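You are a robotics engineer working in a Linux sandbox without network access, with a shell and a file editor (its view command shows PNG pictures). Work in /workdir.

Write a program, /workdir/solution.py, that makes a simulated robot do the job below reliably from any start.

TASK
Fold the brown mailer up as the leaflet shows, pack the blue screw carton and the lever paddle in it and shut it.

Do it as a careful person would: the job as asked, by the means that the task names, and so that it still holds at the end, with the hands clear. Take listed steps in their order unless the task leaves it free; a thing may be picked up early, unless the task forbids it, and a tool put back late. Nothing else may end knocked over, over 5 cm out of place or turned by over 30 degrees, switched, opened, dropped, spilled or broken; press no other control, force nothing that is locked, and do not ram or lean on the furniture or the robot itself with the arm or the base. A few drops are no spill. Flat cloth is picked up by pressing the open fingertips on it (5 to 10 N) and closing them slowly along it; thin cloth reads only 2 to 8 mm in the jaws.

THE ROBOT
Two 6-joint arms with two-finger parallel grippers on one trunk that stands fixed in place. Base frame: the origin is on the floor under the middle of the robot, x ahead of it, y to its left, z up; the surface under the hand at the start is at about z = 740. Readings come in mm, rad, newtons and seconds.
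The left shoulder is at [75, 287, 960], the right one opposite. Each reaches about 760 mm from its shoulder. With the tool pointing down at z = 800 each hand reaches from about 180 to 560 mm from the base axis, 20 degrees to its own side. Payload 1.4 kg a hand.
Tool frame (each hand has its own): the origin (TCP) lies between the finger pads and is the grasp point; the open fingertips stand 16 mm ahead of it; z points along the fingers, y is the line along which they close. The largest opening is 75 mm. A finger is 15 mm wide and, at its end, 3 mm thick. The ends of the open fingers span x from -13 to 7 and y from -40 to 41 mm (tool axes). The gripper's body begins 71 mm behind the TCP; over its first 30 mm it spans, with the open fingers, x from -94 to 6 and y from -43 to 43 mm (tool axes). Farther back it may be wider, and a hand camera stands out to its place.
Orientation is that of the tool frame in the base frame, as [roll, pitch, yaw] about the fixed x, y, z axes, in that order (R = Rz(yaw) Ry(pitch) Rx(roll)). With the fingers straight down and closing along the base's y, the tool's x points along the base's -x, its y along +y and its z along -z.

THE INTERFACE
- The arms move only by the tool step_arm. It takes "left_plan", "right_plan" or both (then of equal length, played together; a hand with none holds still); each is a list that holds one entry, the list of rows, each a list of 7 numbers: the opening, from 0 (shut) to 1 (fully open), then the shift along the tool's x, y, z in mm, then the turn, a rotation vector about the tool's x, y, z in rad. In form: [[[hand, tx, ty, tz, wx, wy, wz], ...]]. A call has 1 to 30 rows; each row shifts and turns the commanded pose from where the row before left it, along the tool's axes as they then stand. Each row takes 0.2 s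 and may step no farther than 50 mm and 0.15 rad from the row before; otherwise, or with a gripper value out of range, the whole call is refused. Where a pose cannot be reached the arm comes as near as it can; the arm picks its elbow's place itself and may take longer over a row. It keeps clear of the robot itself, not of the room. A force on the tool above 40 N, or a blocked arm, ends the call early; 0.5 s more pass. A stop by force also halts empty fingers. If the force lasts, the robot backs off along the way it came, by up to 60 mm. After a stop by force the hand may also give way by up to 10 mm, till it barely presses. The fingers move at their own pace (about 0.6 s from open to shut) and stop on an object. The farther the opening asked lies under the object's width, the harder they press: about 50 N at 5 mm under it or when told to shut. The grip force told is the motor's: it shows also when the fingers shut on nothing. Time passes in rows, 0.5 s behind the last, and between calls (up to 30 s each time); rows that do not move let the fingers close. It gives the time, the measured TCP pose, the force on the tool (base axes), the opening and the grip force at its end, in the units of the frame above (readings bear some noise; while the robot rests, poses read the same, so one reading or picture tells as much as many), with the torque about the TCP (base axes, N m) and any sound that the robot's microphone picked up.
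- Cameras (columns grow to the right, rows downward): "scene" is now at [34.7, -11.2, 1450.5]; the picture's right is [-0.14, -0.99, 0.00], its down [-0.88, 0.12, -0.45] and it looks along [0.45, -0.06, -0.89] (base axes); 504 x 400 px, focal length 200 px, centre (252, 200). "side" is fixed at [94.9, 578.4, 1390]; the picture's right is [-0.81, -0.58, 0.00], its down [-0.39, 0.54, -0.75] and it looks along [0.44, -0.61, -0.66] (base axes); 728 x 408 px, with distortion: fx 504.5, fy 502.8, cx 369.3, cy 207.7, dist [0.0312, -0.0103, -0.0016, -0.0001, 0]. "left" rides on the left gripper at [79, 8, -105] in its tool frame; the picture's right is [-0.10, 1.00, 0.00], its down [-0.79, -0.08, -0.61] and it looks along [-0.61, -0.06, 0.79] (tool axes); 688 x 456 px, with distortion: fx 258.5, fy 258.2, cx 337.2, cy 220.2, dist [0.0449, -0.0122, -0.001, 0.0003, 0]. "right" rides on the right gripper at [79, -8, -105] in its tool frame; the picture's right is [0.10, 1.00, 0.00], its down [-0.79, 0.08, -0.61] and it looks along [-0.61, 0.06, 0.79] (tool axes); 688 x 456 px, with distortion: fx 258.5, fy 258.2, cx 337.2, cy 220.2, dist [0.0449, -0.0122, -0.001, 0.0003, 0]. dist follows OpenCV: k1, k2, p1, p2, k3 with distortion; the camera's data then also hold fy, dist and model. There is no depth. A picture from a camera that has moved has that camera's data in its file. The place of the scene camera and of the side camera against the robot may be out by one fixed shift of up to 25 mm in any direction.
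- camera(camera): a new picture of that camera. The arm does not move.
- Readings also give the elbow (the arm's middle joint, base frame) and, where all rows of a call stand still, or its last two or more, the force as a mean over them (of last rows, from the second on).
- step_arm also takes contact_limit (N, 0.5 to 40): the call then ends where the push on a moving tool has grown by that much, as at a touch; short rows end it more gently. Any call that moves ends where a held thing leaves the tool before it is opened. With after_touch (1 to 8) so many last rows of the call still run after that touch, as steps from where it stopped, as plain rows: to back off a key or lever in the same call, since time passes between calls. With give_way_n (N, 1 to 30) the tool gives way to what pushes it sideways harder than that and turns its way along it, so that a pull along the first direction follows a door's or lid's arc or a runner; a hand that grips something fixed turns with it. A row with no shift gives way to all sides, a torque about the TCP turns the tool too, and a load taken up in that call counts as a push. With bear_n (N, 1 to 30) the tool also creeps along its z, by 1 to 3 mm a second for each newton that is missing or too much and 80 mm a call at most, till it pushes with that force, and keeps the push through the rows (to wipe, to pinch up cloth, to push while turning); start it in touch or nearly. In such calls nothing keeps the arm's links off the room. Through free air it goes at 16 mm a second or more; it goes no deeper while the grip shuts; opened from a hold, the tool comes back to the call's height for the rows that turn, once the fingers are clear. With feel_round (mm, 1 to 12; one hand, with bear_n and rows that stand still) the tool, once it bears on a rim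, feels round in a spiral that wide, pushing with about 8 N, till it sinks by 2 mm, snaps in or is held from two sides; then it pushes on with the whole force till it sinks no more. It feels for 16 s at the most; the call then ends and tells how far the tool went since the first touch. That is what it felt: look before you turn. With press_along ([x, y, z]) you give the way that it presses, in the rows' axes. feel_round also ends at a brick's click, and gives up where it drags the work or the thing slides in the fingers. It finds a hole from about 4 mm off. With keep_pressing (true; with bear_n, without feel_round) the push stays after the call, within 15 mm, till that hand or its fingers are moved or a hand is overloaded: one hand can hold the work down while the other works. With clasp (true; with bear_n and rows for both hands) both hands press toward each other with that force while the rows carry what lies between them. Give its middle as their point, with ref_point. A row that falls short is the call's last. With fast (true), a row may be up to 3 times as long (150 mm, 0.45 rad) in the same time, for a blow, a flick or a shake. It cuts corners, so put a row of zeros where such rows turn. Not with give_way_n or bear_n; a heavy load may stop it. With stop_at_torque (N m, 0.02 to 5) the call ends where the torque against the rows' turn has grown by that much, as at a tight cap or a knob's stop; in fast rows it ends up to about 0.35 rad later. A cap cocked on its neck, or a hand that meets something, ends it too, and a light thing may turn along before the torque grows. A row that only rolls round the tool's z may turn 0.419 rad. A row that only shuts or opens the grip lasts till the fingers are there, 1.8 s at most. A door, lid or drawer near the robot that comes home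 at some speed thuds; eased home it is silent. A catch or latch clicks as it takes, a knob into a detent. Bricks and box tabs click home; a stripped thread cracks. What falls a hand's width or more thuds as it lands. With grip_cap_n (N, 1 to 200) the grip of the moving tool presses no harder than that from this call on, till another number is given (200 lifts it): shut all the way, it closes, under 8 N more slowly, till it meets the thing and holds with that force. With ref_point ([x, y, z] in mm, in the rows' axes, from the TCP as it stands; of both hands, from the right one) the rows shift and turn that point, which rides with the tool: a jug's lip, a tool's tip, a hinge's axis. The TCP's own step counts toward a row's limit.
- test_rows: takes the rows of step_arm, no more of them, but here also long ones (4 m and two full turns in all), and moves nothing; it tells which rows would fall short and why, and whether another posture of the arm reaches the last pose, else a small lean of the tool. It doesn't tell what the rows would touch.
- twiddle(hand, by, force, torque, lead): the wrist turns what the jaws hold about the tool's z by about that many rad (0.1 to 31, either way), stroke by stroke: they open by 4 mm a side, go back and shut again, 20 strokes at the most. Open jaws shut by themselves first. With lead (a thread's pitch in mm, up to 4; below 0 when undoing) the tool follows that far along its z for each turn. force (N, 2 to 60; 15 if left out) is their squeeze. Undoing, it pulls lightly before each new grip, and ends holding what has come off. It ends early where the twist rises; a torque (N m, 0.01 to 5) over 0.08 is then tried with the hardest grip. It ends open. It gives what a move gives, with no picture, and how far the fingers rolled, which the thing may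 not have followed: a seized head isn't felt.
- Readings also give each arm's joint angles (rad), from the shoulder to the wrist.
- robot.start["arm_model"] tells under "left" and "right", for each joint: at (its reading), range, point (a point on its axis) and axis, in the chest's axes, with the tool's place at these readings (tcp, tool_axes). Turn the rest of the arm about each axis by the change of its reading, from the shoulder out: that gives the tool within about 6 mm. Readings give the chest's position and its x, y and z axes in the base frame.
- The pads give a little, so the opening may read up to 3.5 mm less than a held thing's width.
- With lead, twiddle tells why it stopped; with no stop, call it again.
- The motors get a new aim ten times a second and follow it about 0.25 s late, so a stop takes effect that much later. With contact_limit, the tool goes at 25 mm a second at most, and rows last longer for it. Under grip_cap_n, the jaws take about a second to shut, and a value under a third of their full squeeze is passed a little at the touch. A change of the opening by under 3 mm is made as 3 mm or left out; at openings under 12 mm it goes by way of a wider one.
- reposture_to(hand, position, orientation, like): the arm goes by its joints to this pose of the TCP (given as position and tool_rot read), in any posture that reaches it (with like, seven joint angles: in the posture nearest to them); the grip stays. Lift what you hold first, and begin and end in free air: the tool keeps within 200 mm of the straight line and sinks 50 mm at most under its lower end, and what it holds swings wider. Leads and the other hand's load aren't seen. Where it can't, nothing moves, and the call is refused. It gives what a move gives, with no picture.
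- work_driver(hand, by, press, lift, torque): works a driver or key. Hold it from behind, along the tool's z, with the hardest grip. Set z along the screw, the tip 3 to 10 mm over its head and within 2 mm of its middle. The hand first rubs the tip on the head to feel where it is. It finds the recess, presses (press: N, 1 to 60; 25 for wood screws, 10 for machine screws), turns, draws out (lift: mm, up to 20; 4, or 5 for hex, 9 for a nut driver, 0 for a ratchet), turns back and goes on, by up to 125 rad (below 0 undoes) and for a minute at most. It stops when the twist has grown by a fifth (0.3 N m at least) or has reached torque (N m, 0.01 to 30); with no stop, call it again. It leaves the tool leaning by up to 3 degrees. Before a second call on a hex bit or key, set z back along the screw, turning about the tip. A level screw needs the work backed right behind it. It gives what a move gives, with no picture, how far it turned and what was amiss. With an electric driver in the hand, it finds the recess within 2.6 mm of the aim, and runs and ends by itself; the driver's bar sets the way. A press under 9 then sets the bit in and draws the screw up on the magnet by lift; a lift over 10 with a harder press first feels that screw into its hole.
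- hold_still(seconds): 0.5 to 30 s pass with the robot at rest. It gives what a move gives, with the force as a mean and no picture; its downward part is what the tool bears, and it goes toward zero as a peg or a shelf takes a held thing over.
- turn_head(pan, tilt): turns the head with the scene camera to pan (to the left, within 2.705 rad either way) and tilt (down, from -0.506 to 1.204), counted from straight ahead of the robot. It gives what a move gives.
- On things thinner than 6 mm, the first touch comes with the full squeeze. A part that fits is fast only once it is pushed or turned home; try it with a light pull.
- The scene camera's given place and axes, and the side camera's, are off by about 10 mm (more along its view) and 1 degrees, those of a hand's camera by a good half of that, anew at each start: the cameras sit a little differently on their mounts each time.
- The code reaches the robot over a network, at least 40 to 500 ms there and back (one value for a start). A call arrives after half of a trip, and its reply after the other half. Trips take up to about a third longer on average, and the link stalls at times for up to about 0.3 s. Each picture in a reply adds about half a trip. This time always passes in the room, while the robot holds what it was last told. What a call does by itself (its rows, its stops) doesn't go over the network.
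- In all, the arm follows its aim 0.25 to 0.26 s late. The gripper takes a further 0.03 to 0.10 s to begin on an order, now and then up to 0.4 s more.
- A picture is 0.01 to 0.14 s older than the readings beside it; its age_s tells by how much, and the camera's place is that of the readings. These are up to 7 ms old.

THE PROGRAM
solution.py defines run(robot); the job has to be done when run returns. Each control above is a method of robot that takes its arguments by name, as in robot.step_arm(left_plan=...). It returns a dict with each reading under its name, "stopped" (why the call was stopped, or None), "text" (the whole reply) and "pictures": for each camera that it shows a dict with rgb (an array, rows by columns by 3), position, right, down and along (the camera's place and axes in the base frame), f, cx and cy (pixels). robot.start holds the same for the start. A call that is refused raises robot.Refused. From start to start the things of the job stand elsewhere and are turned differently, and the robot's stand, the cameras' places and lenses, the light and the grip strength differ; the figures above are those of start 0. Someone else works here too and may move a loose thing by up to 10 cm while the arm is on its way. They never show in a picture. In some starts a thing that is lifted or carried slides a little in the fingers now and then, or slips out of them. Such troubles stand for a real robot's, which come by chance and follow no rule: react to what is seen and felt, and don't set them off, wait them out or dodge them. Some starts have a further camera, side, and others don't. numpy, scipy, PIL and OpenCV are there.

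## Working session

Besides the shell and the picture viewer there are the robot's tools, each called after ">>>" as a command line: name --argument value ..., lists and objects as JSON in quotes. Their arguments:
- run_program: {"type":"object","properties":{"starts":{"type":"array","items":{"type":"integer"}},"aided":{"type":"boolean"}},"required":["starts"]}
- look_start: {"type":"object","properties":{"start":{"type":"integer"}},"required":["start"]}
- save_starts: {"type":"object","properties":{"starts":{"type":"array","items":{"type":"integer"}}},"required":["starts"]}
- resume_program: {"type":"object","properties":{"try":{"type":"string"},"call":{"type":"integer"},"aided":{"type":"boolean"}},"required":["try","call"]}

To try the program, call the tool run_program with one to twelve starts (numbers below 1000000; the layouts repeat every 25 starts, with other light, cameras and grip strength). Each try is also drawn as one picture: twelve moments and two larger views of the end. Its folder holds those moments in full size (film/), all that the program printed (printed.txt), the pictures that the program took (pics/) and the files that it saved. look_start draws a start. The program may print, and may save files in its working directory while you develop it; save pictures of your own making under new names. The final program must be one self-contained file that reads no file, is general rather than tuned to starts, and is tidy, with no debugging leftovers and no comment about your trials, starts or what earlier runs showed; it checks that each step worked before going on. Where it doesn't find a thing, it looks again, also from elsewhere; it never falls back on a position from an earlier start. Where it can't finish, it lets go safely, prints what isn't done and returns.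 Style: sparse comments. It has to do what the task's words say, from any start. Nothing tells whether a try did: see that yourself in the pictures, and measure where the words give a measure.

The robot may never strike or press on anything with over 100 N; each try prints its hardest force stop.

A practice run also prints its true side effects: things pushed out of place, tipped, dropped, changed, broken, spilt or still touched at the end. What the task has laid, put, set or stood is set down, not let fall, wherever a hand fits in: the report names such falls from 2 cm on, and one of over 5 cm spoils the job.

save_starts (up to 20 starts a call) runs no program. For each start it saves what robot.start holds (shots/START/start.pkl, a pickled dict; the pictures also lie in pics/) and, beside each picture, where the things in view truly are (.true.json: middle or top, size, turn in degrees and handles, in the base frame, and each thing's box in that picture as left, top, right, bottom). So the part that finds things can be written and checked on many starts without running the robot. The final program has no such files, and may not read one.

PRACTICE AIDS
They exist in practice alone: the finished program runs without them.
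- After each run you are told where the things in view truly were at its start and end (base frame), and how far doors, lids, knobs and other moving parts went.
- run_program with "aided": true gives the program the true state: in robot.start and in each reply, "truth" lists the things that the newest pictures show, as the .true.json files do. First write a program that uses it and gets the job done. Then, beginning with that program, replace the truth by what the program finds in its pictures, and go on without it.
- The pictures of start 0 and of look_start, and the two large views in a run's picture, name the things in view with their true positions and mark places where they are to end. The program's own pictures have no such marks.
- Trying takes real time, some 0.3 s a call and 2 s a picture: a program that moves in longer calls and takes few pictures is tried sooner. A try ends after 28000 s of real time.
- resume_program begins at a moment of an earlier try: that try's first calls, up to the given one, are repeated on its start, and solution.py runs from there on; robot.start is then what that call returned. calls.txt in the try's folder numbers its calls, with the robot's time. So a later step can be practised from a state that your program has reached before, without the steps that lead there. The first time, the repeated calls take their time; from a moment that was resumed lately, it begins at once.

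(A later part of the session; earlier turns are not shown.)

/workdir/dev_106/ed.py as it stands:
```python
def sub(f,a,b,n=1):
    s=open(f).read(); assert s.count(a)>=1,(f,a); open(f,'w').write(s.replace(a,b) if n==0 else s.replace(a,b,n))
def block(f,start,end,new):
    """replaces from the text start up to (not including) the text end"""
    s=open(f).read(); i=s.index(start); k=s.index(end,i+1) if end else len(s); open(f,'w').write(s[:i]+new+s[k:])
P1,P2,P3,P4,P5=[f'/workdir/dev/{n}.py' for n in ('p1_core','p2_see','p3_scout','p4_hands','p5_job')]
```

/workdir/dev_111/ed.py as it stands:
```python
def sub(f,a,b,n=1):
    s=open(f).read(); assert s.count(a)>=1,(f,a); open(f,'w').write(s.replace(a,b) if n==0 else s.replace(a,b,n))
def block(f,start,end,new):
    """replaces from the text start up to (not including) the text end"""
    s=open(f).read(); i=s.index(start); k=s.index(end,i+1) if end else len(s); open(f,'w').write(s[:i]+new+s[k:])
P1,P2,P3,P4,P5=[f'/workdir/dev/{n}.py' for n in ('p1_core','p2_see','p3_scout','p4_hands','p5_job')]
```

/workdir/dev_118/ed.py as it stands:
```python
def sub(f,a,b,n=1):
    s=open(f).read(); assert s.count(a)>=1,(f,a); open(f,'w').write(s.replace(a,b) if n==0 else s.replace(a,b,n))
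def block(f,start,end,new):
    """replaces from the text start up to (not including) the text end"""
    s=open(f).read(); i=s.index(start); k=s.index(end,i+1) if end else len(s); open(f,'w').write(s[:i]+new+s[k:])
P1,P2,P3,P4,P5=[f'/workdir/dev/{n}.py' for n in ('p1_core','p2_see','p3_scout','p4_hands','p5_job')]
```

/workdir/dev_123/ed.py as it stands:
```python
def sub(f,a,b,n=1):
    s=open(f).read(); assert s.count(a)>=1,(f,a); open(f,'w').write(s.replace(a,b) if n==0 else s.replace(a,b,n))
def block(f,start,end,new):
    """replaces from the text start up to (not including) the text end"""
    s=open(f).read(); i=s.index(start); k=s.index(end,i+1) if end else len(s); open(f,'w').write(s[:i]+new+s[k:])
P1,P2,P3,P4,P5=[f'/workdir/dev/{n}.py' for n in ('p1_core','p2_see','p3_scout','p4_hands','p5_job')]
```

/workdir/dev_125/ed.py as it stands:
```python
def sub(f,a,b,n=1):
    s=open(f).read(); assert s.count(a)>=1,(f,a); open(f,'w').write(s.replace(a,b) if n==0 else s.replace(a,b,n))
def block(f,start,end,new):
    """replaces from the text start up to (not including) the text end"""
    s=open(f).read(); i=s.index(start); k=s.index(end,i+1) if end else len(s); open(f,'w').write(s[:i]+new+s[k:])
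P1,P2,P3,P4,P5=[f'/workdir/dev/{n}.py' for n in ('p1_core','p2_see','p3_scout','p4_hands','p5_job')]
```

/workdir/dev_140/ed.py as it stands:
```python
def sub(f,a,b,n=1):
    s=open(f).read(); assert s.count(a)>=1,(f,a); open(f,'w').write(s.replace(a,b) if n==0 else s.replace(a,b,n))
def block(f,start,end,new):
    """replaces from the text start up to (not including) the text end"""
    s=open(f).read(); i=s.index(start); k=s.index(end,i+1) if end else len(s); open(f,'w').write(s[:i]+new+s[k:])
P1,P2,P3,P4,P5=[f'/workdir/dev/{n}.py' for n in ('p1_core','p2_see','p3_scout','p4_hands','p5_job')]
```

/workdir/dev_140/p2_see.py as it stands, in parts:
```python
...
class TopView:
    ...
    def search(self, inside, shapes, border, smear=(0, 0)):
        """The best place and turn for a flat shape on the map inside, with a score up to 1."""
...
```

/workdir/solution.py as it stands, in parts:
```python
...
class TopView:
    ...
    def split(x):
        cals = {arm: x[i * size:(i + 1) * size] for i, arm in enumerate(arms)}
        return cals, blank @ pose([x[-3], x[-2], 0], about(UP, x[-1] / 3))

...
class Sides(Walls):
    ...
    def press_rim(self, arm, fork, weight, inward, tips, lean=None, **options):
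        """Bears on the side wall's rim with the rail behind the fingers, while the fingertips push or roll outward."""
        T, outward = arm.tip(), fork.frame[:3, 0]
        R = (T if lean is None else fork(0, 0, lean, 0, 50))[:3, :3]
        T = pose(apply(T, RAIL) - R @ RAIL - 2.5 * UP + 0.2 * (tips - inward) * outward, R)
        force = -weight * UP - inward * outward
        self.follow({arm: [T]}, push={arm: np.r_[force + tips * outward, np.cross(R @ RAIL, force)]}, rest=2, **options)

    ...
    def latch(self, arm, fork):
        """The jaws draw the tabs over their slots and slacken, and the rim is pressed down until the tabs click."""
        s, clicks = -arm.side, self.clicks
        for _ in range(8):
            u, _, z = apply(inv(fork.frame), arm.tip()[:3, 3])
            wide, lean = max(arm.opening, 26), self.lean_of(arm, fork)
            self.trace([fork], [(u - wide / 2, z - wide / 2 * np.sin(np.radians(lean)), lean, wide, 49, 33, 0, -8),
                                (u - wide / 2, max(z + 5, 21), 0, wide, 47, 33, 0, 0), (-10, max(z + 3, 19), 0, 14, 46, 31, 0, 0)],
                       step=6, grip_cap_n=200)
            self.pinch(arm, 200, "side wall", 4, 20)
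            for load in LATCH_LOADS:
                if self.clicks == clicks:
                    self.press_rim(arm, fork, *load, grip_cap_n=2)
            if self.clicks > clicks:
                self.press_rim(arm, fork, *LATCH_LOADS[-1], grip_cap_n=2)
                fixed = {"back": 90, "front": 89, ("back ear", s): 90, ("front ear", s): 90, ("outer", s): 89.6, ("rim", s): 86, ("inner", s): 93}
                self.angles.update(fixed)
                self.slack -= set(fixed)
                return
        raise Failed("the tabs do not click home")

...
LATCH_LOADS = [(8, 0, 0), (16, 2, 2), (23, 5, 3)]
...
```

View /workdir/v/both.jpg

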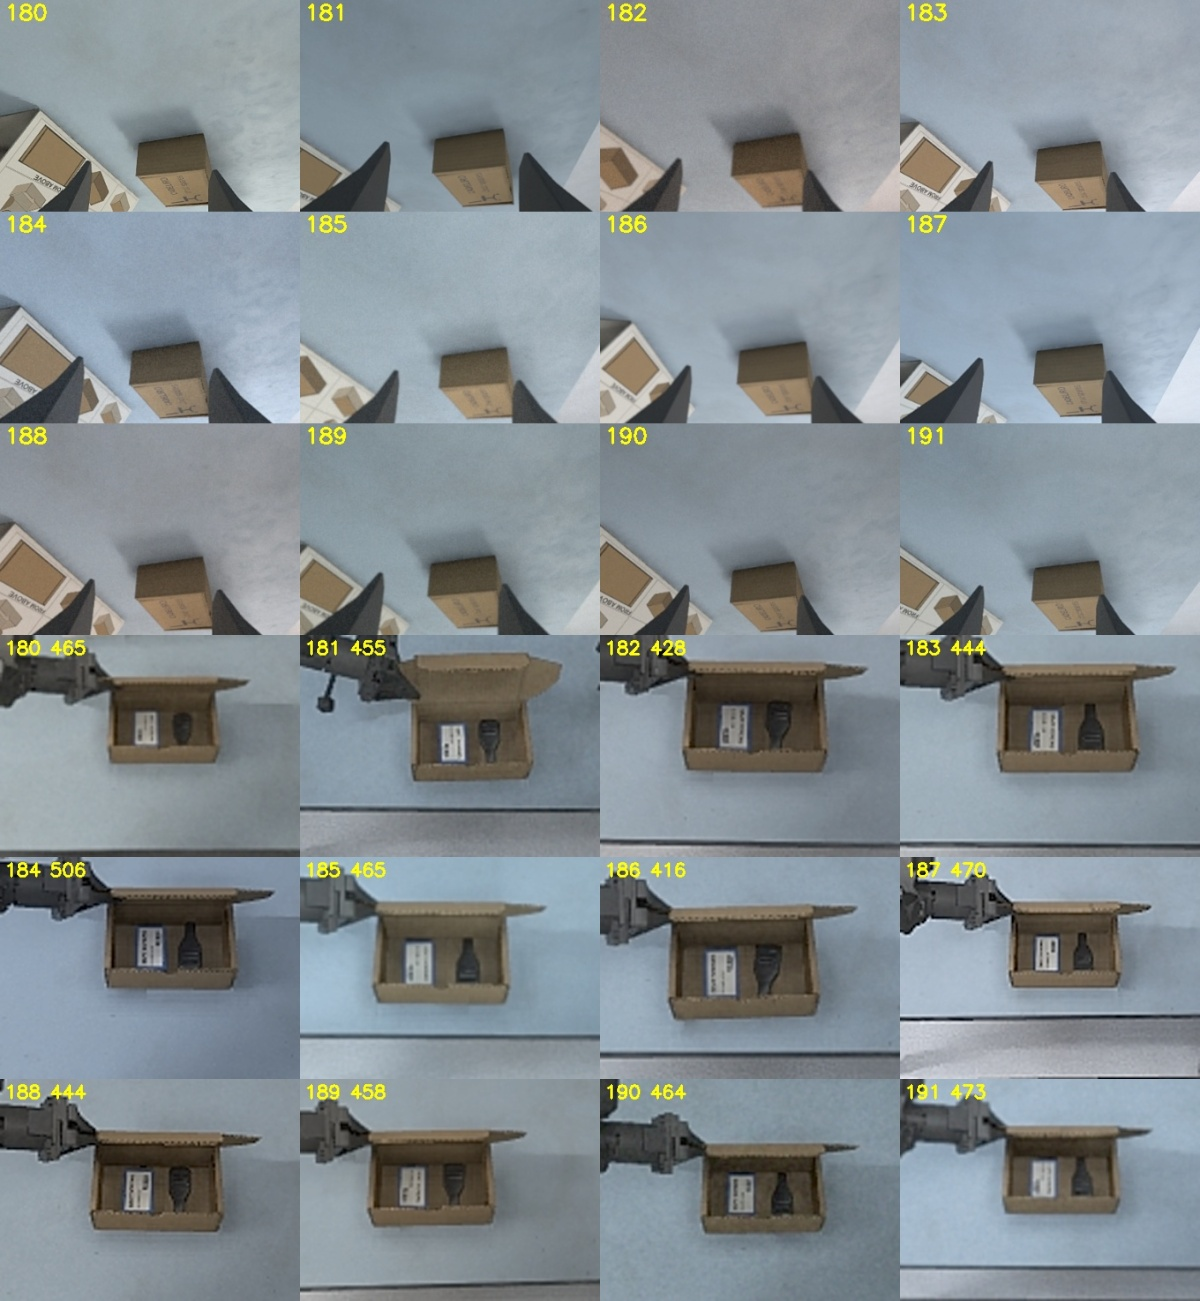

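View /workdir/runs/142_start187/film.png

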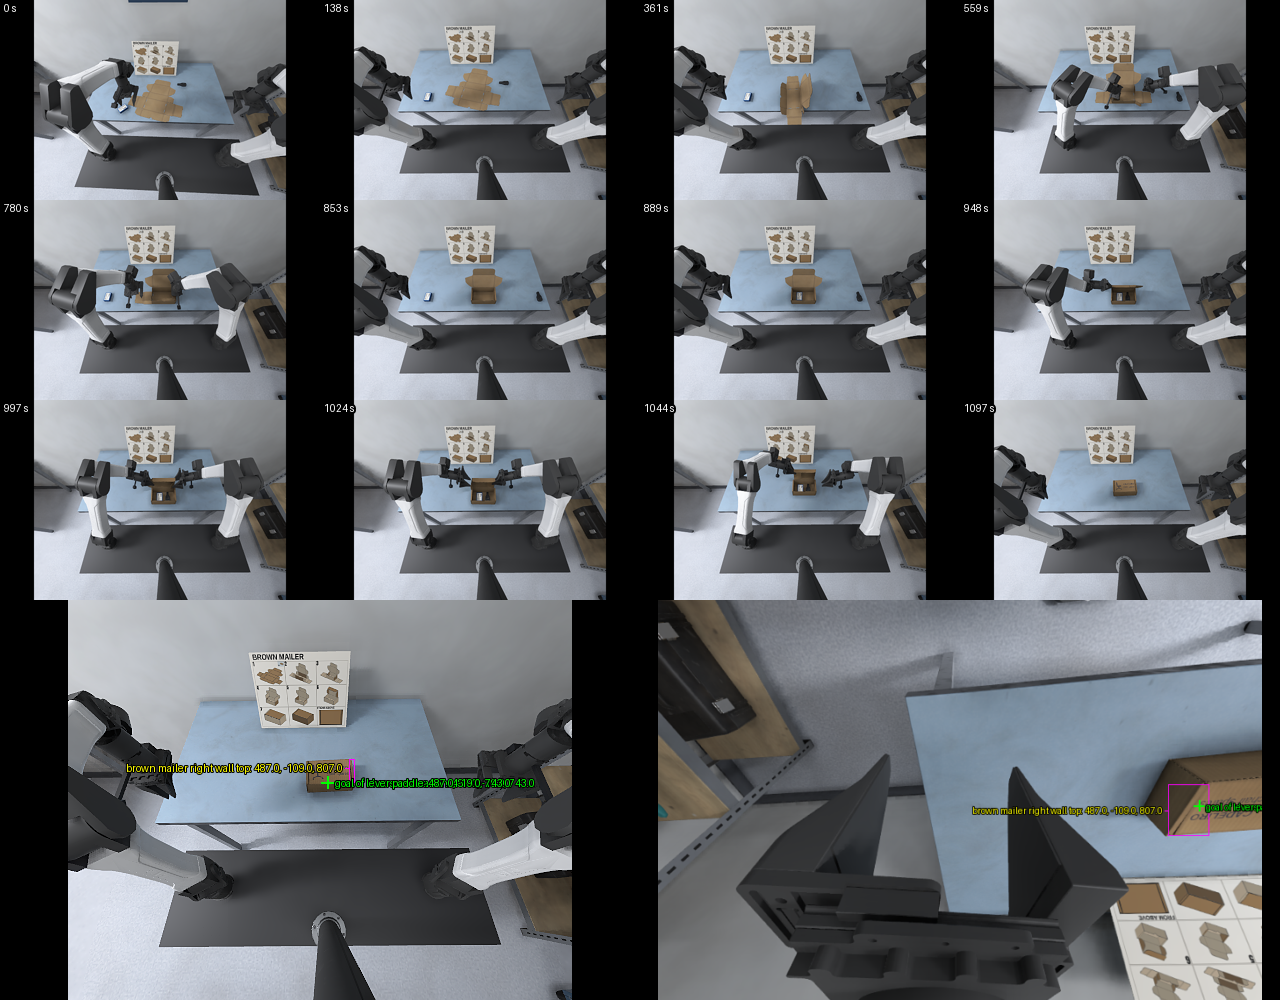

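```bash
cd /workdir && python - <<'E'
import re,glob,numpy as np
R=[];Lf=[]
for f in sorted(glob.glob('runs/1[1-4]*/log.txt')):
    L=open(f).read()
    if 'END 15' not in L or 'END 10' not in L: continue
    r=re.findall(r'Rrim=(-?\d+)',L); l=re.findall(r'Lrim=(-?\d+)',L)
    if r and l: R.append(int(r[-1])); Lf.append(int(l[-1]))
print(len(R)); print(sorted(R)); print(sorted(Lf))
E
python - <<'E'
import ast,re,collections
s=open('/workdir/solution.py').read(); t=ast.parse(s)
names=[]
for n in ast.walk(t):
    if isinstance(n,(ast.FunctionDef,ast.ClassDef)): names.append(n.name)
    if isinstance(n,ast.Name) and isinstance(n.ctx,ast.Store) and n.id.isupper(): names.append(n.id)
    if isinstance(n,ast.Attribute) and isinstance(n.ctx,ast.Store): names.append(n.attr)
    if isinstance(n,ast.alias): names.append(n.asname or n.name)
for k in sorted(set(names)):
    if len(re.findall(r'\b'+k+r'\b',s))<2: print('unused',k)
for fn in ast.walk(t):
    if isinstance(fn,ast.FunctionDef):
        st={n.id for n in ast.walk(fn) if isinstance(n,ast.Name) and isinstance(n.ctx,ast.Store)}|{a.arg for a in fn.args.args}
        ld={n.id for n in ast.walk(fn) if isinstance(n,ast.Name) and isinstance(n.ctx,ast.Load)}
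        u=st-ld-{'_','self'}
        if u: print(fn.name,u)
print(max(map(len,s.split('\n'))), sum(len(l)>140 for l in s.split('\n')))
print(re.findall(r'open\(|pickle|truth|\.save|imwrite|print\(.*',s))
E
```

```text
0
[]
[]
unused __call__
unused run
153 7
['print(f"Trouble while trying to {what}: {error}")', 'print(f"Stopped: {error}. Not done:", "; ".join(dict.fromkeys(step[0] for step in steps)))', 'print("The mailer is folded, packed and shut.")']
```

```bash
cd /workdir && cat dev/p3_scout.py
```

```text
# ---------------------------------------------------------------- keeping track

# Where a hand looks from: the spot it looks at, its height, and the swing, lean and sway of its fingers.
STATIONS = [(-60, 110, 150, 0, 0, 0), (-40, 60, 110, 50, 5, -20), (0, 30, 130, 95, 10, 10), (0, -40, 70, 30, 25, 15),
            (-70, 0, 100, -20, -10, -10), (-30, 30, 140, -60, 10, 15), (20, 90, 90, -95, 20, -10), (-40, 120, 60, -20, 30, 0),
            (-90, 20, 60, -50, 5, 15)]


class Scout(Rig):
    """Knows where the mailer is and how its creases stand, and calibrates the arms and the scene camera on it."""

    def __init__(self, robot):
        super().__init__(robot)
        self.box = self.eye = self.edge = self.sides = None
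        self.angles, self.slack = {}, set()
        self.tips, self.empty, self.places, self.phantoms = {}, {}, {}, []

    def at(self, x, y, z, heading=0, pitch=0, roll=0):
        """A fingertip pose in the box's frame; heading counts from the direction of the lid."""
        return self.box @ pose([x, y, z], facing(90 + heading, pitch, roll))

    def slant(self, spot, azimuth=0, lean=0, heading=0):
        """A fingertip pose in the box's frame, the fingers leant toward azimuth; both angles count left from the lid's way."""
        toward = about(UP, 90 + azimuth)
        return self.box @ pose(spot, toward @ about([0, -1, 0], lean) @ toward.T @ facing(90 + heading))

    def hinge(self, name, along=0):
        return self.box @ folded(self.angles)[PANELS[name][0]] @ CREASES[name][0] @ pose([0, along, 0])

    def parked(self, arm):
        return pose([270, arm.side * 450, 960], facing(arm.side * 10))

    def park(self, *arms):
        self.travel({arm: [arm.above(arm.goal, max(150, arm.goal[2, 3] - TABLE)), self.parked(arm)] for arm in arms or self.arms})

    def scene(self):
        picture = self.look()
        if self.eye is not None:
            picture.place = self.eye
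        return picture

    def find_blank(self):
        self.park()
        for pan, tilt in ((0, 1.1), (0.25, 1.0), (-0.25, 1.0)):
            self.take(self.robot.turn_head(pan=pan, tilt=tilt))
            picture = self.look()
            blank = search_blank(picture)
            if blank is not None:
                self.box = fit_mailer([picture], blank, {}, {}, 20, [0]).box
                return True

    def observe(self, loose=None, hands=()):
        """Updates the mailer's place and the loose creases, given with how many degrees each may be off; tells how far it had moved."""
        pictures, before = [self.scene(), *map(self.look, hands)], self.box
        free = {**dict.fromkeys(self.slack, 8), **(loose or {})}
        hidden = min(gap(arm.goal, before)[0] for arm in self.arms) < 300

        def search(box, shift):
            return fit_mailer(pictures, *scan_mailer(pictures, box, self.angles, free, shift), free, 8, [0] + [1.5] * len(hands))

        fit = max((search(before, shift) for shift in (0.1, 6, 35)), key=lambda f: f.share - moved(before, f.box) / 2000)
        if fit.share < 0.6 and not hidden:
            around = [search(before @ pose([x, y, 0], about(UP, yaw)), 15) for x in (-40, 40) for y in (-40, 40) for yaw in (-15, 15)]
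            fit = max([fit] + [f for f in around if f.share > fit.share + 0.1], key=lambda f: f.share)
        report(self, pictures, fit, loose)
        if fit.share < 0.2:
            if hidden:
                return 0
            raise Failed("the mailer is not in sight")
        self.box = fit.box
        self.angles.update({name: fit.angles[name] for name in loose or ()})
        return moved(before, self.box)

    def viewpoint(self, arm, target, height, swing, lean, sway):
        """A pose from which the hand's camera sees the target above its own fingers."""
        spot = target + height * UP
        for _ in range(4):
            T = arm.leaning(spot, arm.bearing(spot) + arm.side * swing, lean, arm.side * sway)
            camera = T @ pose(-TIP) @ arm.mount
            ray = camera[:3, :3] @ [0, -0.3, 1]
            spot = spot + 0.8 * (target - camera[:3, 3] - ray * (target[2] - camera[2, 3]) / ray[2])
            spot[0] = max(spot[0], 280)
        return T

    def survey(self, arm):
        """One hand looks at the flat blank from several sides."""
        middle, pictures = apply(self.box, [0, 50, 0]), []
        for dx, dy, *station in STATIONS:
            with suppress(Failed):  # a picture from wherever the hand has got to serves as well
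                self.travel({arm: self.viewpoint(arm, middle + [dx, arm.side * dy, 0], *station)}, grips={arm: [1]})
            pictures.append(self.look(arm))
        self.park(arm)
        starts, views = [self.box @ pose([x, y, 0]) for x in (-60, -30, 0, 30, 60) for y in (-60, -30, 0, 30, 60)], []
        blank = max((fit_mailer(pictures[:1], B, {}, {}, 20, [0], (30, 20, 12, 8, 4)) for B in starts), key=lambda f: f.share).box
        for picture in pictures:
            fit = fit_mailer([picture], blank, {}, {}, 0, [15], (30, 20, 12, 8, 4, 3, 3))
            if fit.share > 0.25:
                views.append((picture, inv(blank) @ fit.cameras[0], fit.covariance[3:, 3:]))
        self.tips[arm] = fingertip_pixels(pictures)
        return views

    def calibrate(self):
        views = self.survey(self.left) + self.survey(self.right)
        if self.observe() > 3 or len(views) < 14 or any(tips is None for tips in self.tips.values()):
            return False
        blank = calibrate(self.arms, views, self.tips, self.box)
        note("calibration", *(np.round(a.cal, 1) for a in self.arms))
        picture = self.look()
        picture.place = blank @ inv(self.box) @ picture.place
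        self.eye = picture.place = fit_mailer([picture], blank, {}, {}, 0, [12]).cameras[0]
        self.box, (self.edge, self.sides) = blank, table_edges(picture)
        for arm in self.arms:
            arm.goal = arm.tip()
        return True

    def find_item(self, item):
        """Looks for an item on the table: from the head, unless that has misled it there before, then from each hand."""
        self.park()
        bounds = (self.edge - 10, self.edge + 500), (-self.sides[-1], self.sides[1])
        place = search_item(self.scene(), item, *bounds)
        if place is not None and any(gap(place, phantom)[0] < 25 for phantom in self.phantoms):
            place = None
        for arm in sorted(self.arms, key=lambda arm: -arm.side * self.places.get(item.name, self.box)[1, 3]):
            for x, y in ((150, 500), (320, 380), (200, 150)):
                if place is None:
                    target = np.array([self.edge + x, arm.side * y, TABLE])
                    self.travel({arm: self.viewpoint(arm, target, 260, 0, 10, 0)}, grips={arm: [1]})
                    place = search_item(self.look(arm), item, *bounds)
                    self.park(arm)
        if place is None:
            raise Failed(f"the {item.name} is not in sight")
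        self.places[item.name] = place
        return place
```

```bash
cd /workdir && grep -h "^END" runs/140_start158/log.txt | head -30; python - <<'E'
import re,glob,numpy as np
R=[];Lf=[];n=[]
for f in sorted(glob.glob('runs/1[1-4]*/log.txt')):
    L=open(f).read()
    if not re.search(r'END 15',L) or not re.search(r'END 10',L): continue
    r=re.findall(r'R(?:rim|wall top|top| top)=(-?\d+)',L); l=re.findall(r'L(?:rim|wall top|top| top)=(-?\d+)',L)
    if r and l: R.append(int(r[-1])); Lf.append(int(l[-1])); n.append(f[5:-8])
print(len(R)); print(sorted(R)); print(sorted(Lf)); print([(a,b,c) for a,b,c in zip(n,R,Lf) if min(b,c)<84])
E
```

```text
END 0.0@69
END 0.2@96
END 0.4@121
END 0.6@123
END 0.8@124
END 1.0@124
END 2@165 42
END 3@190 47
END 4@217 28
END 5@263 81 -21
END 6@302 91 81
END 7@331 86 78
END 8@411 88 84 67 81
END 9@483 90 80 66 81
END 10@624 83 96 90
END 11@713 89 91 90 82
END 12@774
END 13@808
END 14@902 172 103 69 43
END 15@942 92 88 103 103
73
[80, 80, 80, 81, 82, 82, 82, 82, 83, 84, 84, 84, 84, 84, 84, 85, 85, 85, 85, 85, 85, 85, 86, 87, 87, 87, 87, 88, 88, 88, 88, 89, 89, 89, 89, 89, 89, 89, 89, 89, 89, 89, 89, 89, 89, 89, 89, 89, 89, 90, 90, 90, 90, 90, 90, 90, 90, 90, 90, 90, 90, 90, 90, 90, 90, 90, 90, 91, 91, 91, 92, 92, 93]
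[81, 82, 83, 83, 84, 84, 84, 84, 84, 85, 85, 85, 86, 86, 86, 86, 86, 87, 87, 87, 88, 88, 88, 88, 88, 88, 88, 88, 88, 89, 89, 89, 89, 89, 89, 89, 89, 89, 89, 89, 89, 89, 90, 90, 90, 90, 90, 90, 90, 90, 90, 90, 90, 90, 90, 90, 90, 90, 90, 90, 90, 90, 90, 90, 90, 90, 90, 90, 90, 90, 91, 91, 94]
[('111_start79', 83, 86), ('116_start86', 82, 90), ('119_start102', 82, 90), ('119_start92', 90, 83), ('123_start105', 82, 89), ('123_start108', 81, 90), ('131_start146', 80, 90), ('131_start150', 80, 82), ('133_start141', 88, 81), ('133_start142', 89, 83), ('133_start154', 80, 87), ('140_start158', 82, 88)]
```

```bash
cd /workdir && python - <<'E'
import re,glob
for f in sorted(glob.glob('runs/1[34]*/log.txt')):
    L=open(f).read()
    for st in ('10','11'):
        m=re.search(rf'STEP {st}\n(.*?)END {st}@\d+ (\d+)',L,re.S)
        if not m or 'pinched side wall' not in m[1]: continue
        if int(m[2])>85: continue
        p=m[1].split('pinched side wall')[-1]
        print(f[5:-8],st,m[2],[(re.search(r'press (\d+)',l)[1],re.search(r'tip (\S+ \S+ \S+)',l)[1],re.search(r' g(\d+)',l)[1],(re.search(r'rim=(\d+)',l) or '  ')[1]) for l in p.split('\n') if 'press' in l], re.findall(r'ck_\d+',' '.join(glob.glob(f[:-7]+'ck_*')))[:0], re.search(r'== roll.* call (\d+)',m[1])[1])
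E
```

```text
130_start137 11 83 [('8', '-8 -28 27', '6', ' '), ('23', '-8 -22 16', '4', ' ')] [] 319
131_start146 10 81 [('8', '-3 29 21', '6', ' '), ('16', '-3 26 15', '5', ' '), ('23', '-2 22 8', '6', ' '), ('23', '-2 21 5', '5', ' ')] [] 246
131_start148 11 85 [('8', '-4 -34 21', '5', ' '), ('23', '-0 -30 13', '5', ' ')] [] 314
131_start150 10 81 [('8', '-6 27 16', '4', ' '), ('16', '-6 26 12', '5', ' '), ('23', '-6 22 7', '5', ' ')] [] 263
131_start150 11 83 [('8', '-3 -32 16', '5', ' '), ('16', '-4 -31 13', '5', ' '), ('23', '-2 -26 7', '4', ' ')] [] 321
131_start151 10 84 [('8', '-3 29 18', '4', ' '), ('16', '-2 28 14', '6', ' '), ('23', '1 25 8', '6', ' ')] [] 240
133_start141 11 82 [('8', '-3 -31 23', '5', ' '), ('16', '-3 -29 16', '6', ' '), ('23', '-3 -27 14', '6', ' '), ('23', '-3 -26 12', '6', ' ')] [] 336
133_start142 11 84 [('8', '-3 -29 15', '5', ' '), ('16', '-4 -27 13', '5', ' '), ('23', '-2 -22 6', '5', ' ')] [] 297
133_start149 10 85 [('8', '-1 27 20', '6', ' '), ('16', '-0 26 14', '4', ' '), ('23', '4 22 8', '5', ' ')] [] 253
133_start154 10 82 [('8', '-6 31 16', '4', ' '), ('16', '-6 30 13', '5', ' '), ('23', '-4 26 7', '5', ' ')] [] 241
140_start158 10 83 [('23', '-10 29 15', '6', ' ')] [] 256
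140_start161 10 85 [('8', '-3 26 20', '6', ' '), ('16', '-1 24 13', '6', ' '), ('23', '-0 20 8', '4', ' '), ('23', '0 20 6', '4', ' ')] [] 229
140_start162 11 84 [('8', '-5 -27 17', '6', ' '), ('16', '-6 -25 11', '4', ' '), ('23', '-7 -21 7', '4', ' '), ('23', '-7 -20 4', '4', ' ')] [] 318
140_start164 11 84 [('8', '-4 -31 19', '6', ' '), ('16', '-2 -30 15', '6', ' '), ('23', '1 -26 10', '5', ' ')] [] 317
```

```bash
cd /workdir/dev && python - <<'E'
from ed import *
sub(P5,"""                self.press_rim(arm, fork, *LATCH_LOADS[-1], grip_cap_n=2)
""","""                for lean in (None, 0, 0):
                    self.press_rim(arm, fork, *LATCH_LOADS[-1], lean, grip_cap_n=2)
""")
E
cd /workdir && cat mres.py && python mres.py 140_161:229:10-11 140_162:318:11 140_164:317:11 140_158:256:10-11 && cat solution.py
```

```text
"""mres.py RUN_START:CALL:FIRST[-LAST] ... : a stub that resumes any of these moments (told apart by the robot's time)"""
import sys,re
table={}
for a in sys.argv[1:]:
    rs,call,steps=a.split(':'); r,s=rs.split('_'); lo,hi=(steps.split('-')+['99'])[:2]
    L=open(f'/workdir/runs/{int(r):03d}_start{s}/log.txt').read()
    t=float(re.search(rf'^== .* call {call} t ([\d.]+)',L,re.M)[1]); table[t]=((int(r),int(call),f'start{s}'),float(lo),float(hi))
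src=open('/workdir/full.py').read().replace("j=begin(robot,m); go(j)",f"T={table}; ck,lo,hi=T[min(T,key=lambda t:abs(t-robot.start['time_s']))]; j=begin(robot,m,ck); go(j,lo,hi)")
open('/workdir/solution.py','w').write(src); print(table)
{440.1: ((140, 229, 'start161'), 10.0, 11.0), 677.3: ((140, 318, 'start162'), 11.0, 99.0), 651.0: ((140, 317, 'start164'), 11.0, 99.0), 483.2: ((140, 256, 'start158'), 10.0, 11.0)}
import sys; sys.path.insert(0,'/workdir/dev')
from harness import *
m=load(); globals().update({k:v for k,v in m.__dict__.items() if k[0]!='_'})
@guard
def run(robot):
    T={440.1: ((140, 229, 'start161'), 10.0, 11.0), 677.3: ((140, 318, 'start162'), 11.0, 99.0), 651.0: ((140, 317, 'start164'), 11.0, 99.0), 483.2: ((140, 256, 'start158'), 10.0, 11.0)}; ck,lo,hi=T[min(T,key=lambda t:abs(t-robot.start['time_s']))]; j=begin(robot,m,ck); go(j,lo,hi)
```

```bash
cd /workdir && python mres.py 140_161:229:10-11 140_162:318:11-11 140_164:317:11-11 140_158:256:10-11
```

```text
{440.1: ((140, 229, 'start161'), 10.0, 11.0), 677.3: ((140, 318, 'start162'), 11.0, 11.0), 651.0: ((140, 317, 'start164'), 11.0, 11.0), 483.2: ((140, 256, 'start158'), 10.0, 11.0)}
```

>>> resume_program --try "140_start161" --call 229 --aided true

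```text
start 161: the program ran to its end; ended at 670 s after 144 calls; force stops 0; side effects: none; picture: runs/143_start161/film.png
truly, at the start (base frame, mm): brown mailer middle [441.0, 53.0, 741.0], turned -54.0 degrees; blue screw carton middle [494.0, 451.0, 750.0], turned -24.0 degrees; brown mailer inside top [445.0, 55.0, 743.0], turned -54.0 degrees; lever paddle middle [436.0, -191.0, 748.0], turned -34.0 degrees; brown mailer left inner wall middle [325.0, 211.0, 741.0], turned to -0.0 degrees (shut 90.0, open 0.0); brown mailer left wall top middle [345.0, 183.0, 741.0], turned to -0.0 degrees (shut 90.0, open 0.0); brown mailer left outer wall middle [367.0, 154.0, 741.0], turned to -0.0 degrees (shut 90.0, open 0.0); brown mailer left back ear middle [444.0, 197.0, 741.0], turned to 0.0 degrees (shut 90.0, open 0.0); brown mailer left front ear middle [303.0, 93.0, 741.0], turned to -0.0 degrees (shut 90.0, open 0.0); brown mailer left lid wing middle [521.0, 243.0, 741.0], turned to 0.0 degrees (shut 90.0, open 0.0); brown mailer front wall middle [370.0, 0.0, 741.0], turned to 0.0 degrees (shut 90.0, open 0.0); brown mailer back wall middle [513.0, 105.0, 741.0], turned to -0.0 degrees (shut 90.0, open 0.0); brown mailer right front ear middle [439.0, -92.0, 741.0], turned to -0.0 degrees (shut 90.0, open 0.0); brown mailer lid middle [584.0, 157.0, 741.0], turned to -0.0 degrees (shut 90.0, open 0.0); brown mailer right outer wall middle [516.0, -49.0, 741.0], turned to -0.0 degrees (shut 90.0, open 0.0); brown mailer tuck flap middle [651.0, 207.0, 741.0], turned to -0.0 degrees (shut 90.0, open 0.0)
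truly, at the end (base frame, mm): brown mailer middle [398.0, 6.0, 741.0], turned -90.0 degrees; blue screw carton middle [494.0, 451.0, 750.0], turned -24.0 degrees; brown mailer inside top [402.0, 6.0, 743.0], turned -90.0 degrees; lever paddle middle [408.0, -455.0, 748.0], turned 1.0 degrees; brown mailer left wall top middle [398.0, 96.0, 807.0], turned to 89.6 degrees (shut 90.0, open 0.0); brown mailer left lid wing middle [474.0, 112.0, 858.0], turned to 0.1 degrees (shut 90.0, open 0.0); brown mailer left front ear middle [366.0, 96.0, 773.0], turned to 89.5 degrees (shut 90.0, open 0.0); brown mailer right lid wing middle [474.0, -100.0, 858.0], turned to -0.4 degrees (shut 90.0, open 0.0); brown mailer right wall top middle [397.0, -84.0, 807.0], turned to 88.9 degrees (shut 90.0, open 0.0); brown mailer left outer wall middle [398.0, 99.0, 774.0], turned to 89.6 degrees (shut 90.0, open 0.0); brown mailer right front ear middle [366.0, -84.0, 773.0], turned to 89.5 degrees (shut 90.0, open 0.0); brown mailer left inner wall middle [398.0, 92.0, 775.0], turned to 89.8 degrees (shut 90.0, open 0.0); brown mailer right outer wall middle [397.0, -88.0, 774.0], turned to 89.6 degrees (shut 90.0, open 0.0); brown mailer right inner wall middle [397.0, -81.0, 775.0], turned to 90.5 degrees (shut 90.0, open 0.0); brown mailer left back ear middle [430.0, 96.0, 773.0], turned to 89.5 degrees (shut 90.0, open 0.0); brown mailer right back ear middle [429.0, -84.0, 773.0], turned to 89.5 degrees (shut 90.0, open 0.0)
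truly, parts that move: brown mailer left inner wall turns from 90 (shut) to 0 (open) degrees: -0 at the start, -0.3 to 111.3 on the way, 89.8 at the end; brown mailer left wall top turns from 90 (shut) to 0 (open) degrees: -0 at the start, -0.2 to 99.2 on the way, 89.6 at the end; brown mailer left outer wall turns from 90 (shut) to 0 (open) degrees: -0 at the start, -0.3 to 90.5 on the way, 89.6 at the end; brown mailer left back ear turns from 90 (shut) to 0 (open) degrees: 0 at the start, -27.9 to 172 on the way, 89.5 at the end; brown mailer left front ear turns from 90 (shut) to 0 (open) degrees: -0 at the start, -67.8 to 154 on the way, 89.5 at the end; brown mailer left lid wing turns from 90 (shut) to 0 (open) degrees: 0 at the start, 0 to 0.1 on the way, 0.1 at the end; brown mailer front wall turns from 90 (shut) to 0 (open) degrees: 0 at the start, 0 to 158 on the way, 89.2 at the end; brown mailer back wall turns from 90 (shut) to 0 (open) degrees: -0 at the start, -0 to 146.9 on the way, 89.2 at the end
```

>>> resume_program --try "140_start162" --call 318 --aided true

```text
start 162: the program ran to its end; ended at 790 s after 62 calls; force stops 1, the hardest at 40 N; side effects: none; picture: runs/144_start162/film.png
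truly, at the start (base frame, mm): brown mailer middle [435.0, 82.0, 741.0], turned -103.0 degrees; blue screw carton middle [395.0, 345.0, 750.0], turned -47.0 degrees; brown mailer inside top [439.0, 81.0, 743.0], turned -103.0 degrees; lever paddle middle [666.0, -159.0, 748.0], turned -92.0 degrees; brown mailer left inner wall middle [480.0, 274.0, 741.0], turned to 0.0 degrees (shut 90.0, open 0.0); brown mailer left front ear middle [376.0, 214.0, 741.0], turned to -0.0 degrees (shut 90.0, open 0.0); brown mailer left wall top middle [472.0, 239.0, 741.0], turned to 0.0 degrees (shut 90.0, open 0.0); brown mailer right inner wall middle [389.0, -110.0, 741.0], turned to 0.0 degrees (shut 90.0, open 0.0); brown mailer left outer wall middle [464.0, 204.0, 741.0], turned to -0.0 degrees (shut 90.0, open 0.0)
truly, at the end (base frame, mm): brown mailer middle [406.0, -8.0, 741.0], turned -91.0 degrees; blue screw carton middle [417.0, 450.0, 750.0], turned 0.0 degrees; brown mailer inside top [410.0, -8.0, 743.0], turned -91.0 degrees; lever paddle middle [412.0, -467.0, 748.0], turned 180.0 degrees; brown mailer right lid wing middle [482.0, -116.0, 858.0], turned to -0.3 degrees (shut 90.0, open 0.0); brown mailer right wall top middle [404.0, -98.0, 807.0], turned to 89.1 degrees (shut 90.0, open 0.0); brown mailer left lid wing middle [486.0, 96.0, 858.0], turned to 0.3 degrees (shut 90.0, open 0.0); brown mailer left wall top middle [408.0, 82.0, 807.0], turned to 89.5 degrees (shut 90.0, open 0.0); brown mailer right front ear middle [373.0, -98.0, 773.0], turned to 89.5 degrees (shut 90.0, open 0.0); brown mailer left front ear middle [376.0, 83.0, 773.0], turned to 89.5 degrees (shut 90.0, open 0.0); brown mailer right outer wall middle [404.0, -102.0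, 774.0], turned to 89.6 degrees (shut 90.0, open 0.0); brown mailer left outer wall middle [408.0, 85.0, 774.0], turned to 89.6 degrees (shut 90.0, open 0.0); brown mailer right inner wall middle [404.0, -95.0, 775.0], turned to 90.3 degrees (shut 90.0, open 0.0); brown mailer left inner wall middle [408.0, 78.0, 775.0], turned to 89.9 degrees (shut 90.0, open 0.0); brown mailer right back ear middle [436.0, -99.0, 773.0], turned to 89.5 degrees (shut 90.0, open 0.0); brown mailer left back ear middle [440.0, 81.0, 773.0], turned to 89.5 degrees (shut 90.0, open 0.0)
truly, parts that move: brown mailer left inner wall turns from 90 (shut) to 0 (open) degrees: 0 at the start, -0.2 to 112.7 on the way, 89.9 at the end; brown mailer left front ear turns from 90 (shut) to 0 (open) degrees: -0 at the start, -62.4 to 155.4 on the way, 89.5 at the end; brown mailer left wall top turns from 90 (shut) to 0 (open) degrees: 0 at the start, -1.9 to 90.1 on the way, 89.5 at the end; brown mailer right inner wall turns from 90 (shut) to 0 (open) degrees: 0 at the start, 0 to 114.2 on the way, 90.3 at the end; brown mailer left outer wall turns from 90 (shut) to 0 (open) degrees: -0 at the start, -0.3 to 90.7 on the way, 89.6 at the end; brown mailer front wall turns from 90 (shut) to 0 (open) degrees: 0 at the start, 0 to 158 on the way, 89 at the end; brown mailer left back ear turns from 90 (shut) to 0 (open) degrees: 0 at the start, -32.1 to 172 on the way, 89.5 at the end; brown mailer back wall turns from 90 (shut) to 0 (open) degrees: -0 at the start, -0 to 148.1 on the way, 89.2 at the end
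```

>>> resume_program --try "140_start158" --call 256 --aided true

```text
start 158: the program ran to its end; ended at 693 s after 123 calls; force stops 2, the hardest at 40 N; side effects: none; picture: runs/145_start158/film.png
truly, at the start (base frame, mm): brown mailer middle [426.0, -13.0, 741.0], turned -79.0 degrees; blue screw carton middle [332.0, 430.0, 750.0], turned -137.0 degrees; brown mailer inside top [430.0, -12.0, 743.0], turned -79.0 degrees; lever paddle middle [528.0, -310.0, 748.0], turned -148.0 degrees; brown mailer right front ear middle [362.0, -143.0, 741.0], turned to -0.0 degrees (shut 90.0, open 0.0); brown mailer front wall middle [339.0, -30.0, 741.0], turned to 0.0 degrees (shut 90.0, open 0.0); brown mailer right outer wall middle [450.0, -137.0, 741.0], turned to -0.0 degrees (shut 90.0, open 0.0); brown mailer left front ear middle [318.0, 83.0, 741.0], turned to -0.0 degrees (shut 90.0, open 0.0); brown mailer right wall top middle [456.0, -172.0, 741.0], turned to 0.0 degrees (shut 90.0, open 0.0); brown mailer right inner wall middle [463.0, -207.0, 741.0], turned to 0.0 degrees (shut 90.0, open 0.0); brown mailer left outer wall middle [402.0, 111.0, 741.0], turned to -0.0 degrees (shut 90.0, open 0.0); brown mailer right back ear middle [534.0, -109.0, 741.0], turned to 0.0 degrees (shut 90.0, open 0.0); brown mailer back wall middle [513.0, 4.0, 741.0], turned to -0.0 degrees (shut 90.0, open 0.0); brown mailer left wall top middle [395.0, 146.0, 741.0], turned to 0.0 degrees (shut 90.0, open 0.0); brown mailer left inner wall middle [388.0, 181.0, 741.0], turned to 0.0 degrees (shut 90.0, open 0.0); brown mailer left back ear middle [490.0, 117.0, 741.0], turned to 0.0 degrees (shut 90.0, open 0.0)
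truly, at the end (base frame, mm): brown mailer middle [406.0, -5.0, 741.0], turned -90.0 degrees; blue screw carton middle [332.0, 430.0, 750.0], turned -137.0 degrees; brown mailer inside top [410.0, -5.0, 743.0], turned -90.0 degrees; lever paddle middle [399.0, -459.0, 748.0], turned -179.0 degrees; brown mailer right wall top middle [405.0, -95.0, 807.0], turned to 89.2 degrees (shut 90.0, open 0.0); brown mailer right lid wing middle [484.0, -111.0, 858.0], turned to -1.4 degrees (shut 90.0, open 0.0); brown mailer right front ear middle [374.0, -95.0, 773.0], turned to 89.5 degrees (shut 90.0, open 0.0); brown mailer right outer wall middle [405.0, -99.0, 774.0], turned to 89.6 degrees (shut 90.0, open 0.0); brown mailer left lid wing middle [483.0, 101.0, 858.0], turned to 0.2 degrees (shut 90.0, open 0.0); brown mailer left wall top middle [406.0, 85.0, 807.0], turned to 90.3 degrees (shut 90.0, open 0.0); brown mailer right inner wall middle [405.0, -91.0, 775.0], turned to 90.2 degrees (shut 90.0, open 0.0); brown mailer left front ear middle [374.0, 85.0, 773.0], turned to 89.5 degrees (shut 90.0, open 0.0); brown mailer left outer wall middle [406.0, 88.0, 774.0], turned to 89.6 degrees (shut 90.0, open 0.0); brown mailer right back ear middle [437.0, -95.0, 773.0], turned to 89.5 degrees (shut 90.0, open 0.0); brown mailer left inner wall middle [406.0, 81.0, 774.0], turned to 89.1 degrees (shut 90.0, open 0.0); brown mailer left back ear middle [437.0, 85.0, 773.0], turned to 89.5 degrees (shut 90.0, open 0.0)
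truly, parts that move: brown mailer right front ear turns from 90 (shut) to 0 (open) degrees: -0 at the start, -63.3 to 147.7 on the way, 89.5 at the end; brown mailer front wall turns from 90 (shut) to 0 (open) degrees: 0 at the start, 0 to 158.6 on the way, 89.1 at the end; brown mailer right outer wall turns from 90 (shut) to 0 (open) degrees: -0 at the start, -0.1 to 90.4 on the way, 89.6 at the end; brown mailer left front ear turns from 90 (shut) to 0 (open) degrees: -0 at the start, -70 to 154.6 on the way, 89.5 at the end; brown mailer right wall top turns from 90 (shut) to 0 (open) degrees: 0 at the start, 0 to 91.3 on the way, 89.2 at the end; brown mailer right inner wall turns from 90 (shut) to 0 (open) degrees: 0 at the start, 0 to 112.5 on the way, 90.2 at the end; brown mailer left outer wall turns from 90 (shut) to 0 (open) degrees: -0 at the start, -0.1 to 90.5 on the way, 89.6 at the end; brown mailer right back ear turns from 90 (shut) to 0 (open) degrees: 0 at the start, -27.9 to 172 on the way, 89.5 at the end
```

```bash
cd /workdir && cp solution_141.py solution.py; for d in runs/14[3-5]*; do echo $d; grep -E "pinched side|press [0-9]+ [0-9] [0-9] (None|0)|click|END|STOP|FAIL" $d/log.txt | cut -c1-150; done
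```

```text
runs/143_start161
#280 pinched side wall | box -1 -5 1 | back=89 Lbe=83 Rinner=112 | tip 89 28 24 off -1 -3 -2 F 8 -7 7 o8 g37
#281 press 8 0 0 None lean -1 | box -1 -5 1 |  | tip -4 27 20 off 1 -1 0 F 0 3 -17 o8 g37
#282 press 16 2 2 None lean -1 | box -1 -5 1 |  | tip -3 26 19 off 0 -1 1 F -2 4 -24 o8 g36
#283 press 23 5 3 None lean -0 | box -1 -5 1 |  | tip -2 22 14 off 2 -4 -3 F -2 6 -29 o8 g37
#285 pinched side wall | box -4 -2 1 | back=87 Lbe=77 Rinner=110 Rwall top=70 | tip 86 30 21 off -4 -1 0 F -7 9 -6 o8 g44
#286 press 8 0 0 None lean -1 | box -4 -2 1 |  | tip -6 31 16 off 1 1 -1 F -4 6 -14 o9 g6
#287 press 16 2 2 None lean -1 | box -4 -2 1 | Rinner=101 Rwall top=79 | tip -5 30 13 off 1 -1 -1 F 0 0 -24 o9 g6
  [ 288 heard : click, click ]
#288 press 23 5 3 None lean -1 | box -4 -2 1 | Rinner=100 Rwall top=81 | tip -6 26 8 off -0 -4 -3 F -0 1 -30 o9 g6
#289 press 23 5 3 None lean -0 | box -4 -2 1 | Rinner=96 Rwall top=85 | tip -6 26 7 off 0 -0 2 F -1 1 -32 o9 g6
#290 press 23 5 3 0 lean 0 | box -4 -2 1 | Rinner=90 Rwall top=90 | tip -4 28 10 off 1 -2 -0 F -0 -2 -33 o9 g5
#291 press 23 5 3 0 lean 0 | box -4 -2 1 |  | tip -3 28 10 off 2 -0 1 F 2 -1 -34 o9 g5
END 10@556 90 90 90
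#299 pinched side wall | box -0 1 1 |  | tip 90 -1 28 off 0 -1 -2 F 2 -0 -6 o9 g23
  [ 357 STOPPED stopped in row 11 (left hand): the held thing left the tool; the comma forces before [-5.6, 18.7, 26.9] [-0.2, -0.4, 16.9] after [-0.2
#363 pinched side wall | box 2 2 -0 | Linner=111 Lwall top=69 | tip -89 31 28 off 1 0 1 F -5 -4 6 o8 g58
  [ 364 heard : click, click ]
#364 press 8 0 0 None lean -2 | box 2 2 -0 | Linner=100 Lwall top=80 | tip -4 -31 25 off 0 0 2 F -1 -3 -15 o9 g6
#365 press 23 5 3 None lean -2 | box 2 2 -0 | back=89 Linner=95 Lwall top=85 | tip -2 -26 13 off 2 5 -9 F -0 0 -22 o9 g5
#366 press 23 5 3 0 lean -0 | box 2 2 -0 | Linner=90 Lwall top=90 | tip 0 -28 15 off 1 2 -1 F -2 2 -29 o10 g6
#367 press 23 5 3 0 lean -0 | box 2 2 -0 |  | tip 0 -28 14 off -0 1 1 F -2 2 -30 o10 g6
END 11@670 90 90 90 89
runs/144_start162
#321 pinched side wall | box -2 -1 -1 | back=89 front=88 Lbe=90 Lfe=83 lid=-21 Rbe=90 Rfe=90 Rinner=90 Router=90 Rwall top=90 | tip 89 0 29 off -1 0 -
#368 pinched side wall | box 2 -1 -0 | Lbe=90 Lfe=90 Linner=108 Lwall top=72 | tip -88 30 22 off 3 -1 -2 F -10 -7 10 o8 g57
#369 press 8 0 0 None lean -2 | box 2 -1 -0 |  | tip -7 -29 17 off -1 1 -1 F 1 -1 -12 o9 g5
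#370 press 16 2 2 None lean -2 | box 2 -1 -0 | Linner=104 Lwall top=77 | tip -8 -26 11 off -1 3 -4 F 4 0 -18 o9 g5
  [ 371 heard : click, click ]
#371 press 23 5 3 None lean -2 | box 2 -1 -0 | Linner=97 Lwall top=83 | tip -10 -22 6 off -2 4 -2 F 2 -2 -27 o9 g4
#372 press 23 5 3 None lean -1 | box 2 -1 -0 | Linner=90 Lwall top=90 | tip -8 -21 3 off 2 1 -0 F 0 -1 -28 o9 g4
#373 press 23 5 3 0 lean -0 | box 2 -1 -0 |  | tip -8 -25 8 off -1 2 1 F -0 0 -30 o10 g6
#374 press 23 5 3 0 lean -0 | box 2 -1 -0 |  | tip -8 -26 9 off 1 -1 3 F -4 -1 -30 o10 g5
END 11@790 90 90 90 89
runs/145_start158
#308 pinched side wall | box -0 -9 1 | back=82 Lbe=82 Rinner=112 | tip 90 28 26 off -0 -3 -4 F 7 -7 5 o8 g54
#309 press 8 0 0 None lean -1 | box 1 -10 0 |  | tip -3 25 22 off 1 -3 -0 F -1 3 -15 o9 g6
#310 press 16 2 2 None lean -2 | box 1 -11 1 | Lbe=80 | tip -3 23 17 off 0 -3 -3 F 1 -0 -19 o9 g4
#311 press 23 5 3 None lean -2 | box 1 -11 1 | Rinner=108 Rwall top=72 | tip -2 19 12 off 1 -4 -2 F -2 2 -28 o9 g5
#313 pinched side wall | box -4 -9 1 | Lbe=72 | tip 85 31 26 off -5 0 5 F -9 14 -7 o8 g55
#314 press 8 0 0 None lean -2 | box -3 -8 1 |  | tip -10 29 21 off -2 -2 -1 F -3 7 -12 o9 g5
#315 press 16 2 2 None lean -2 | box -3 -8 1 | Rinner=103 Rwall top=77 | tip -10 27 18 off -0 -2 -1 F -0 3 -21 o9 g5
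  [ 316 heard : click, click ]
#316 press 23 5 3 None lean -2 | box -3 -8 1 | Rinner=100 Rwall top=81 | tip -11 23 14 off -0 -4 -2 F -1 3 -29 o9 g5
#317 press 23 5 3 None lean -2 | box -3 -8 1 | back=88 Rinner=90 Rwall top=90 | tip -11 23 12 off 1 0 1 F -0 1 -28 o9 g5
#318 press 23 5 3 0 lean -1 | box -3 -8 1 |  | tip -10 26 16 off -1 -1 2 F -2 0 -30 o10 g6
#319 press 23 5 3 0 lean -1 | box -3 -8 1 |  | tip -11 28 17 off -1 2 3 F -10 8 -28 o10 g6
END 10@602 90 89 90
#327 pinched side wall | box 1 -1 0 |  | tip 89 -3 31 off -0 -3 1 F -2 3 -7 o9 g29
  [ 364 heard : click, click ]
  [ 364 STOPPED stopped in row 11 (left hand): the held thing left the tool; the comma forces before [-9.2, 19.5, 28.7] [0.2, -0.6, 16.0] after [-0.3,
#370 pinched side wall | box 2 1 -1 | Lbe=90 Linner=99 Lwall top=81 | tip -86 34 27 off 4 3 3 F -7 -5 5 o9 g55
#371 press 23 5 3 None lean -2 | box 2 1 -1 | Linner=91 Lwall top=90 | tip -4 -28 11 off 3 6 -11 F -3 -4 -23 o10 g4
#372 press 23 5 3 0 lean -1 | box 2 1 -1 |  | tip -4 -30 12 off -1 2 -1 F -2 0 -31 o10 g5
#373 press 23 5 3 0 lean 0 | box 2 1 -1 |  | tip -3 -30 11 off 0 0 1 F -4 -1 -31 o10 g6
END 11@692 90 89 90 89
```

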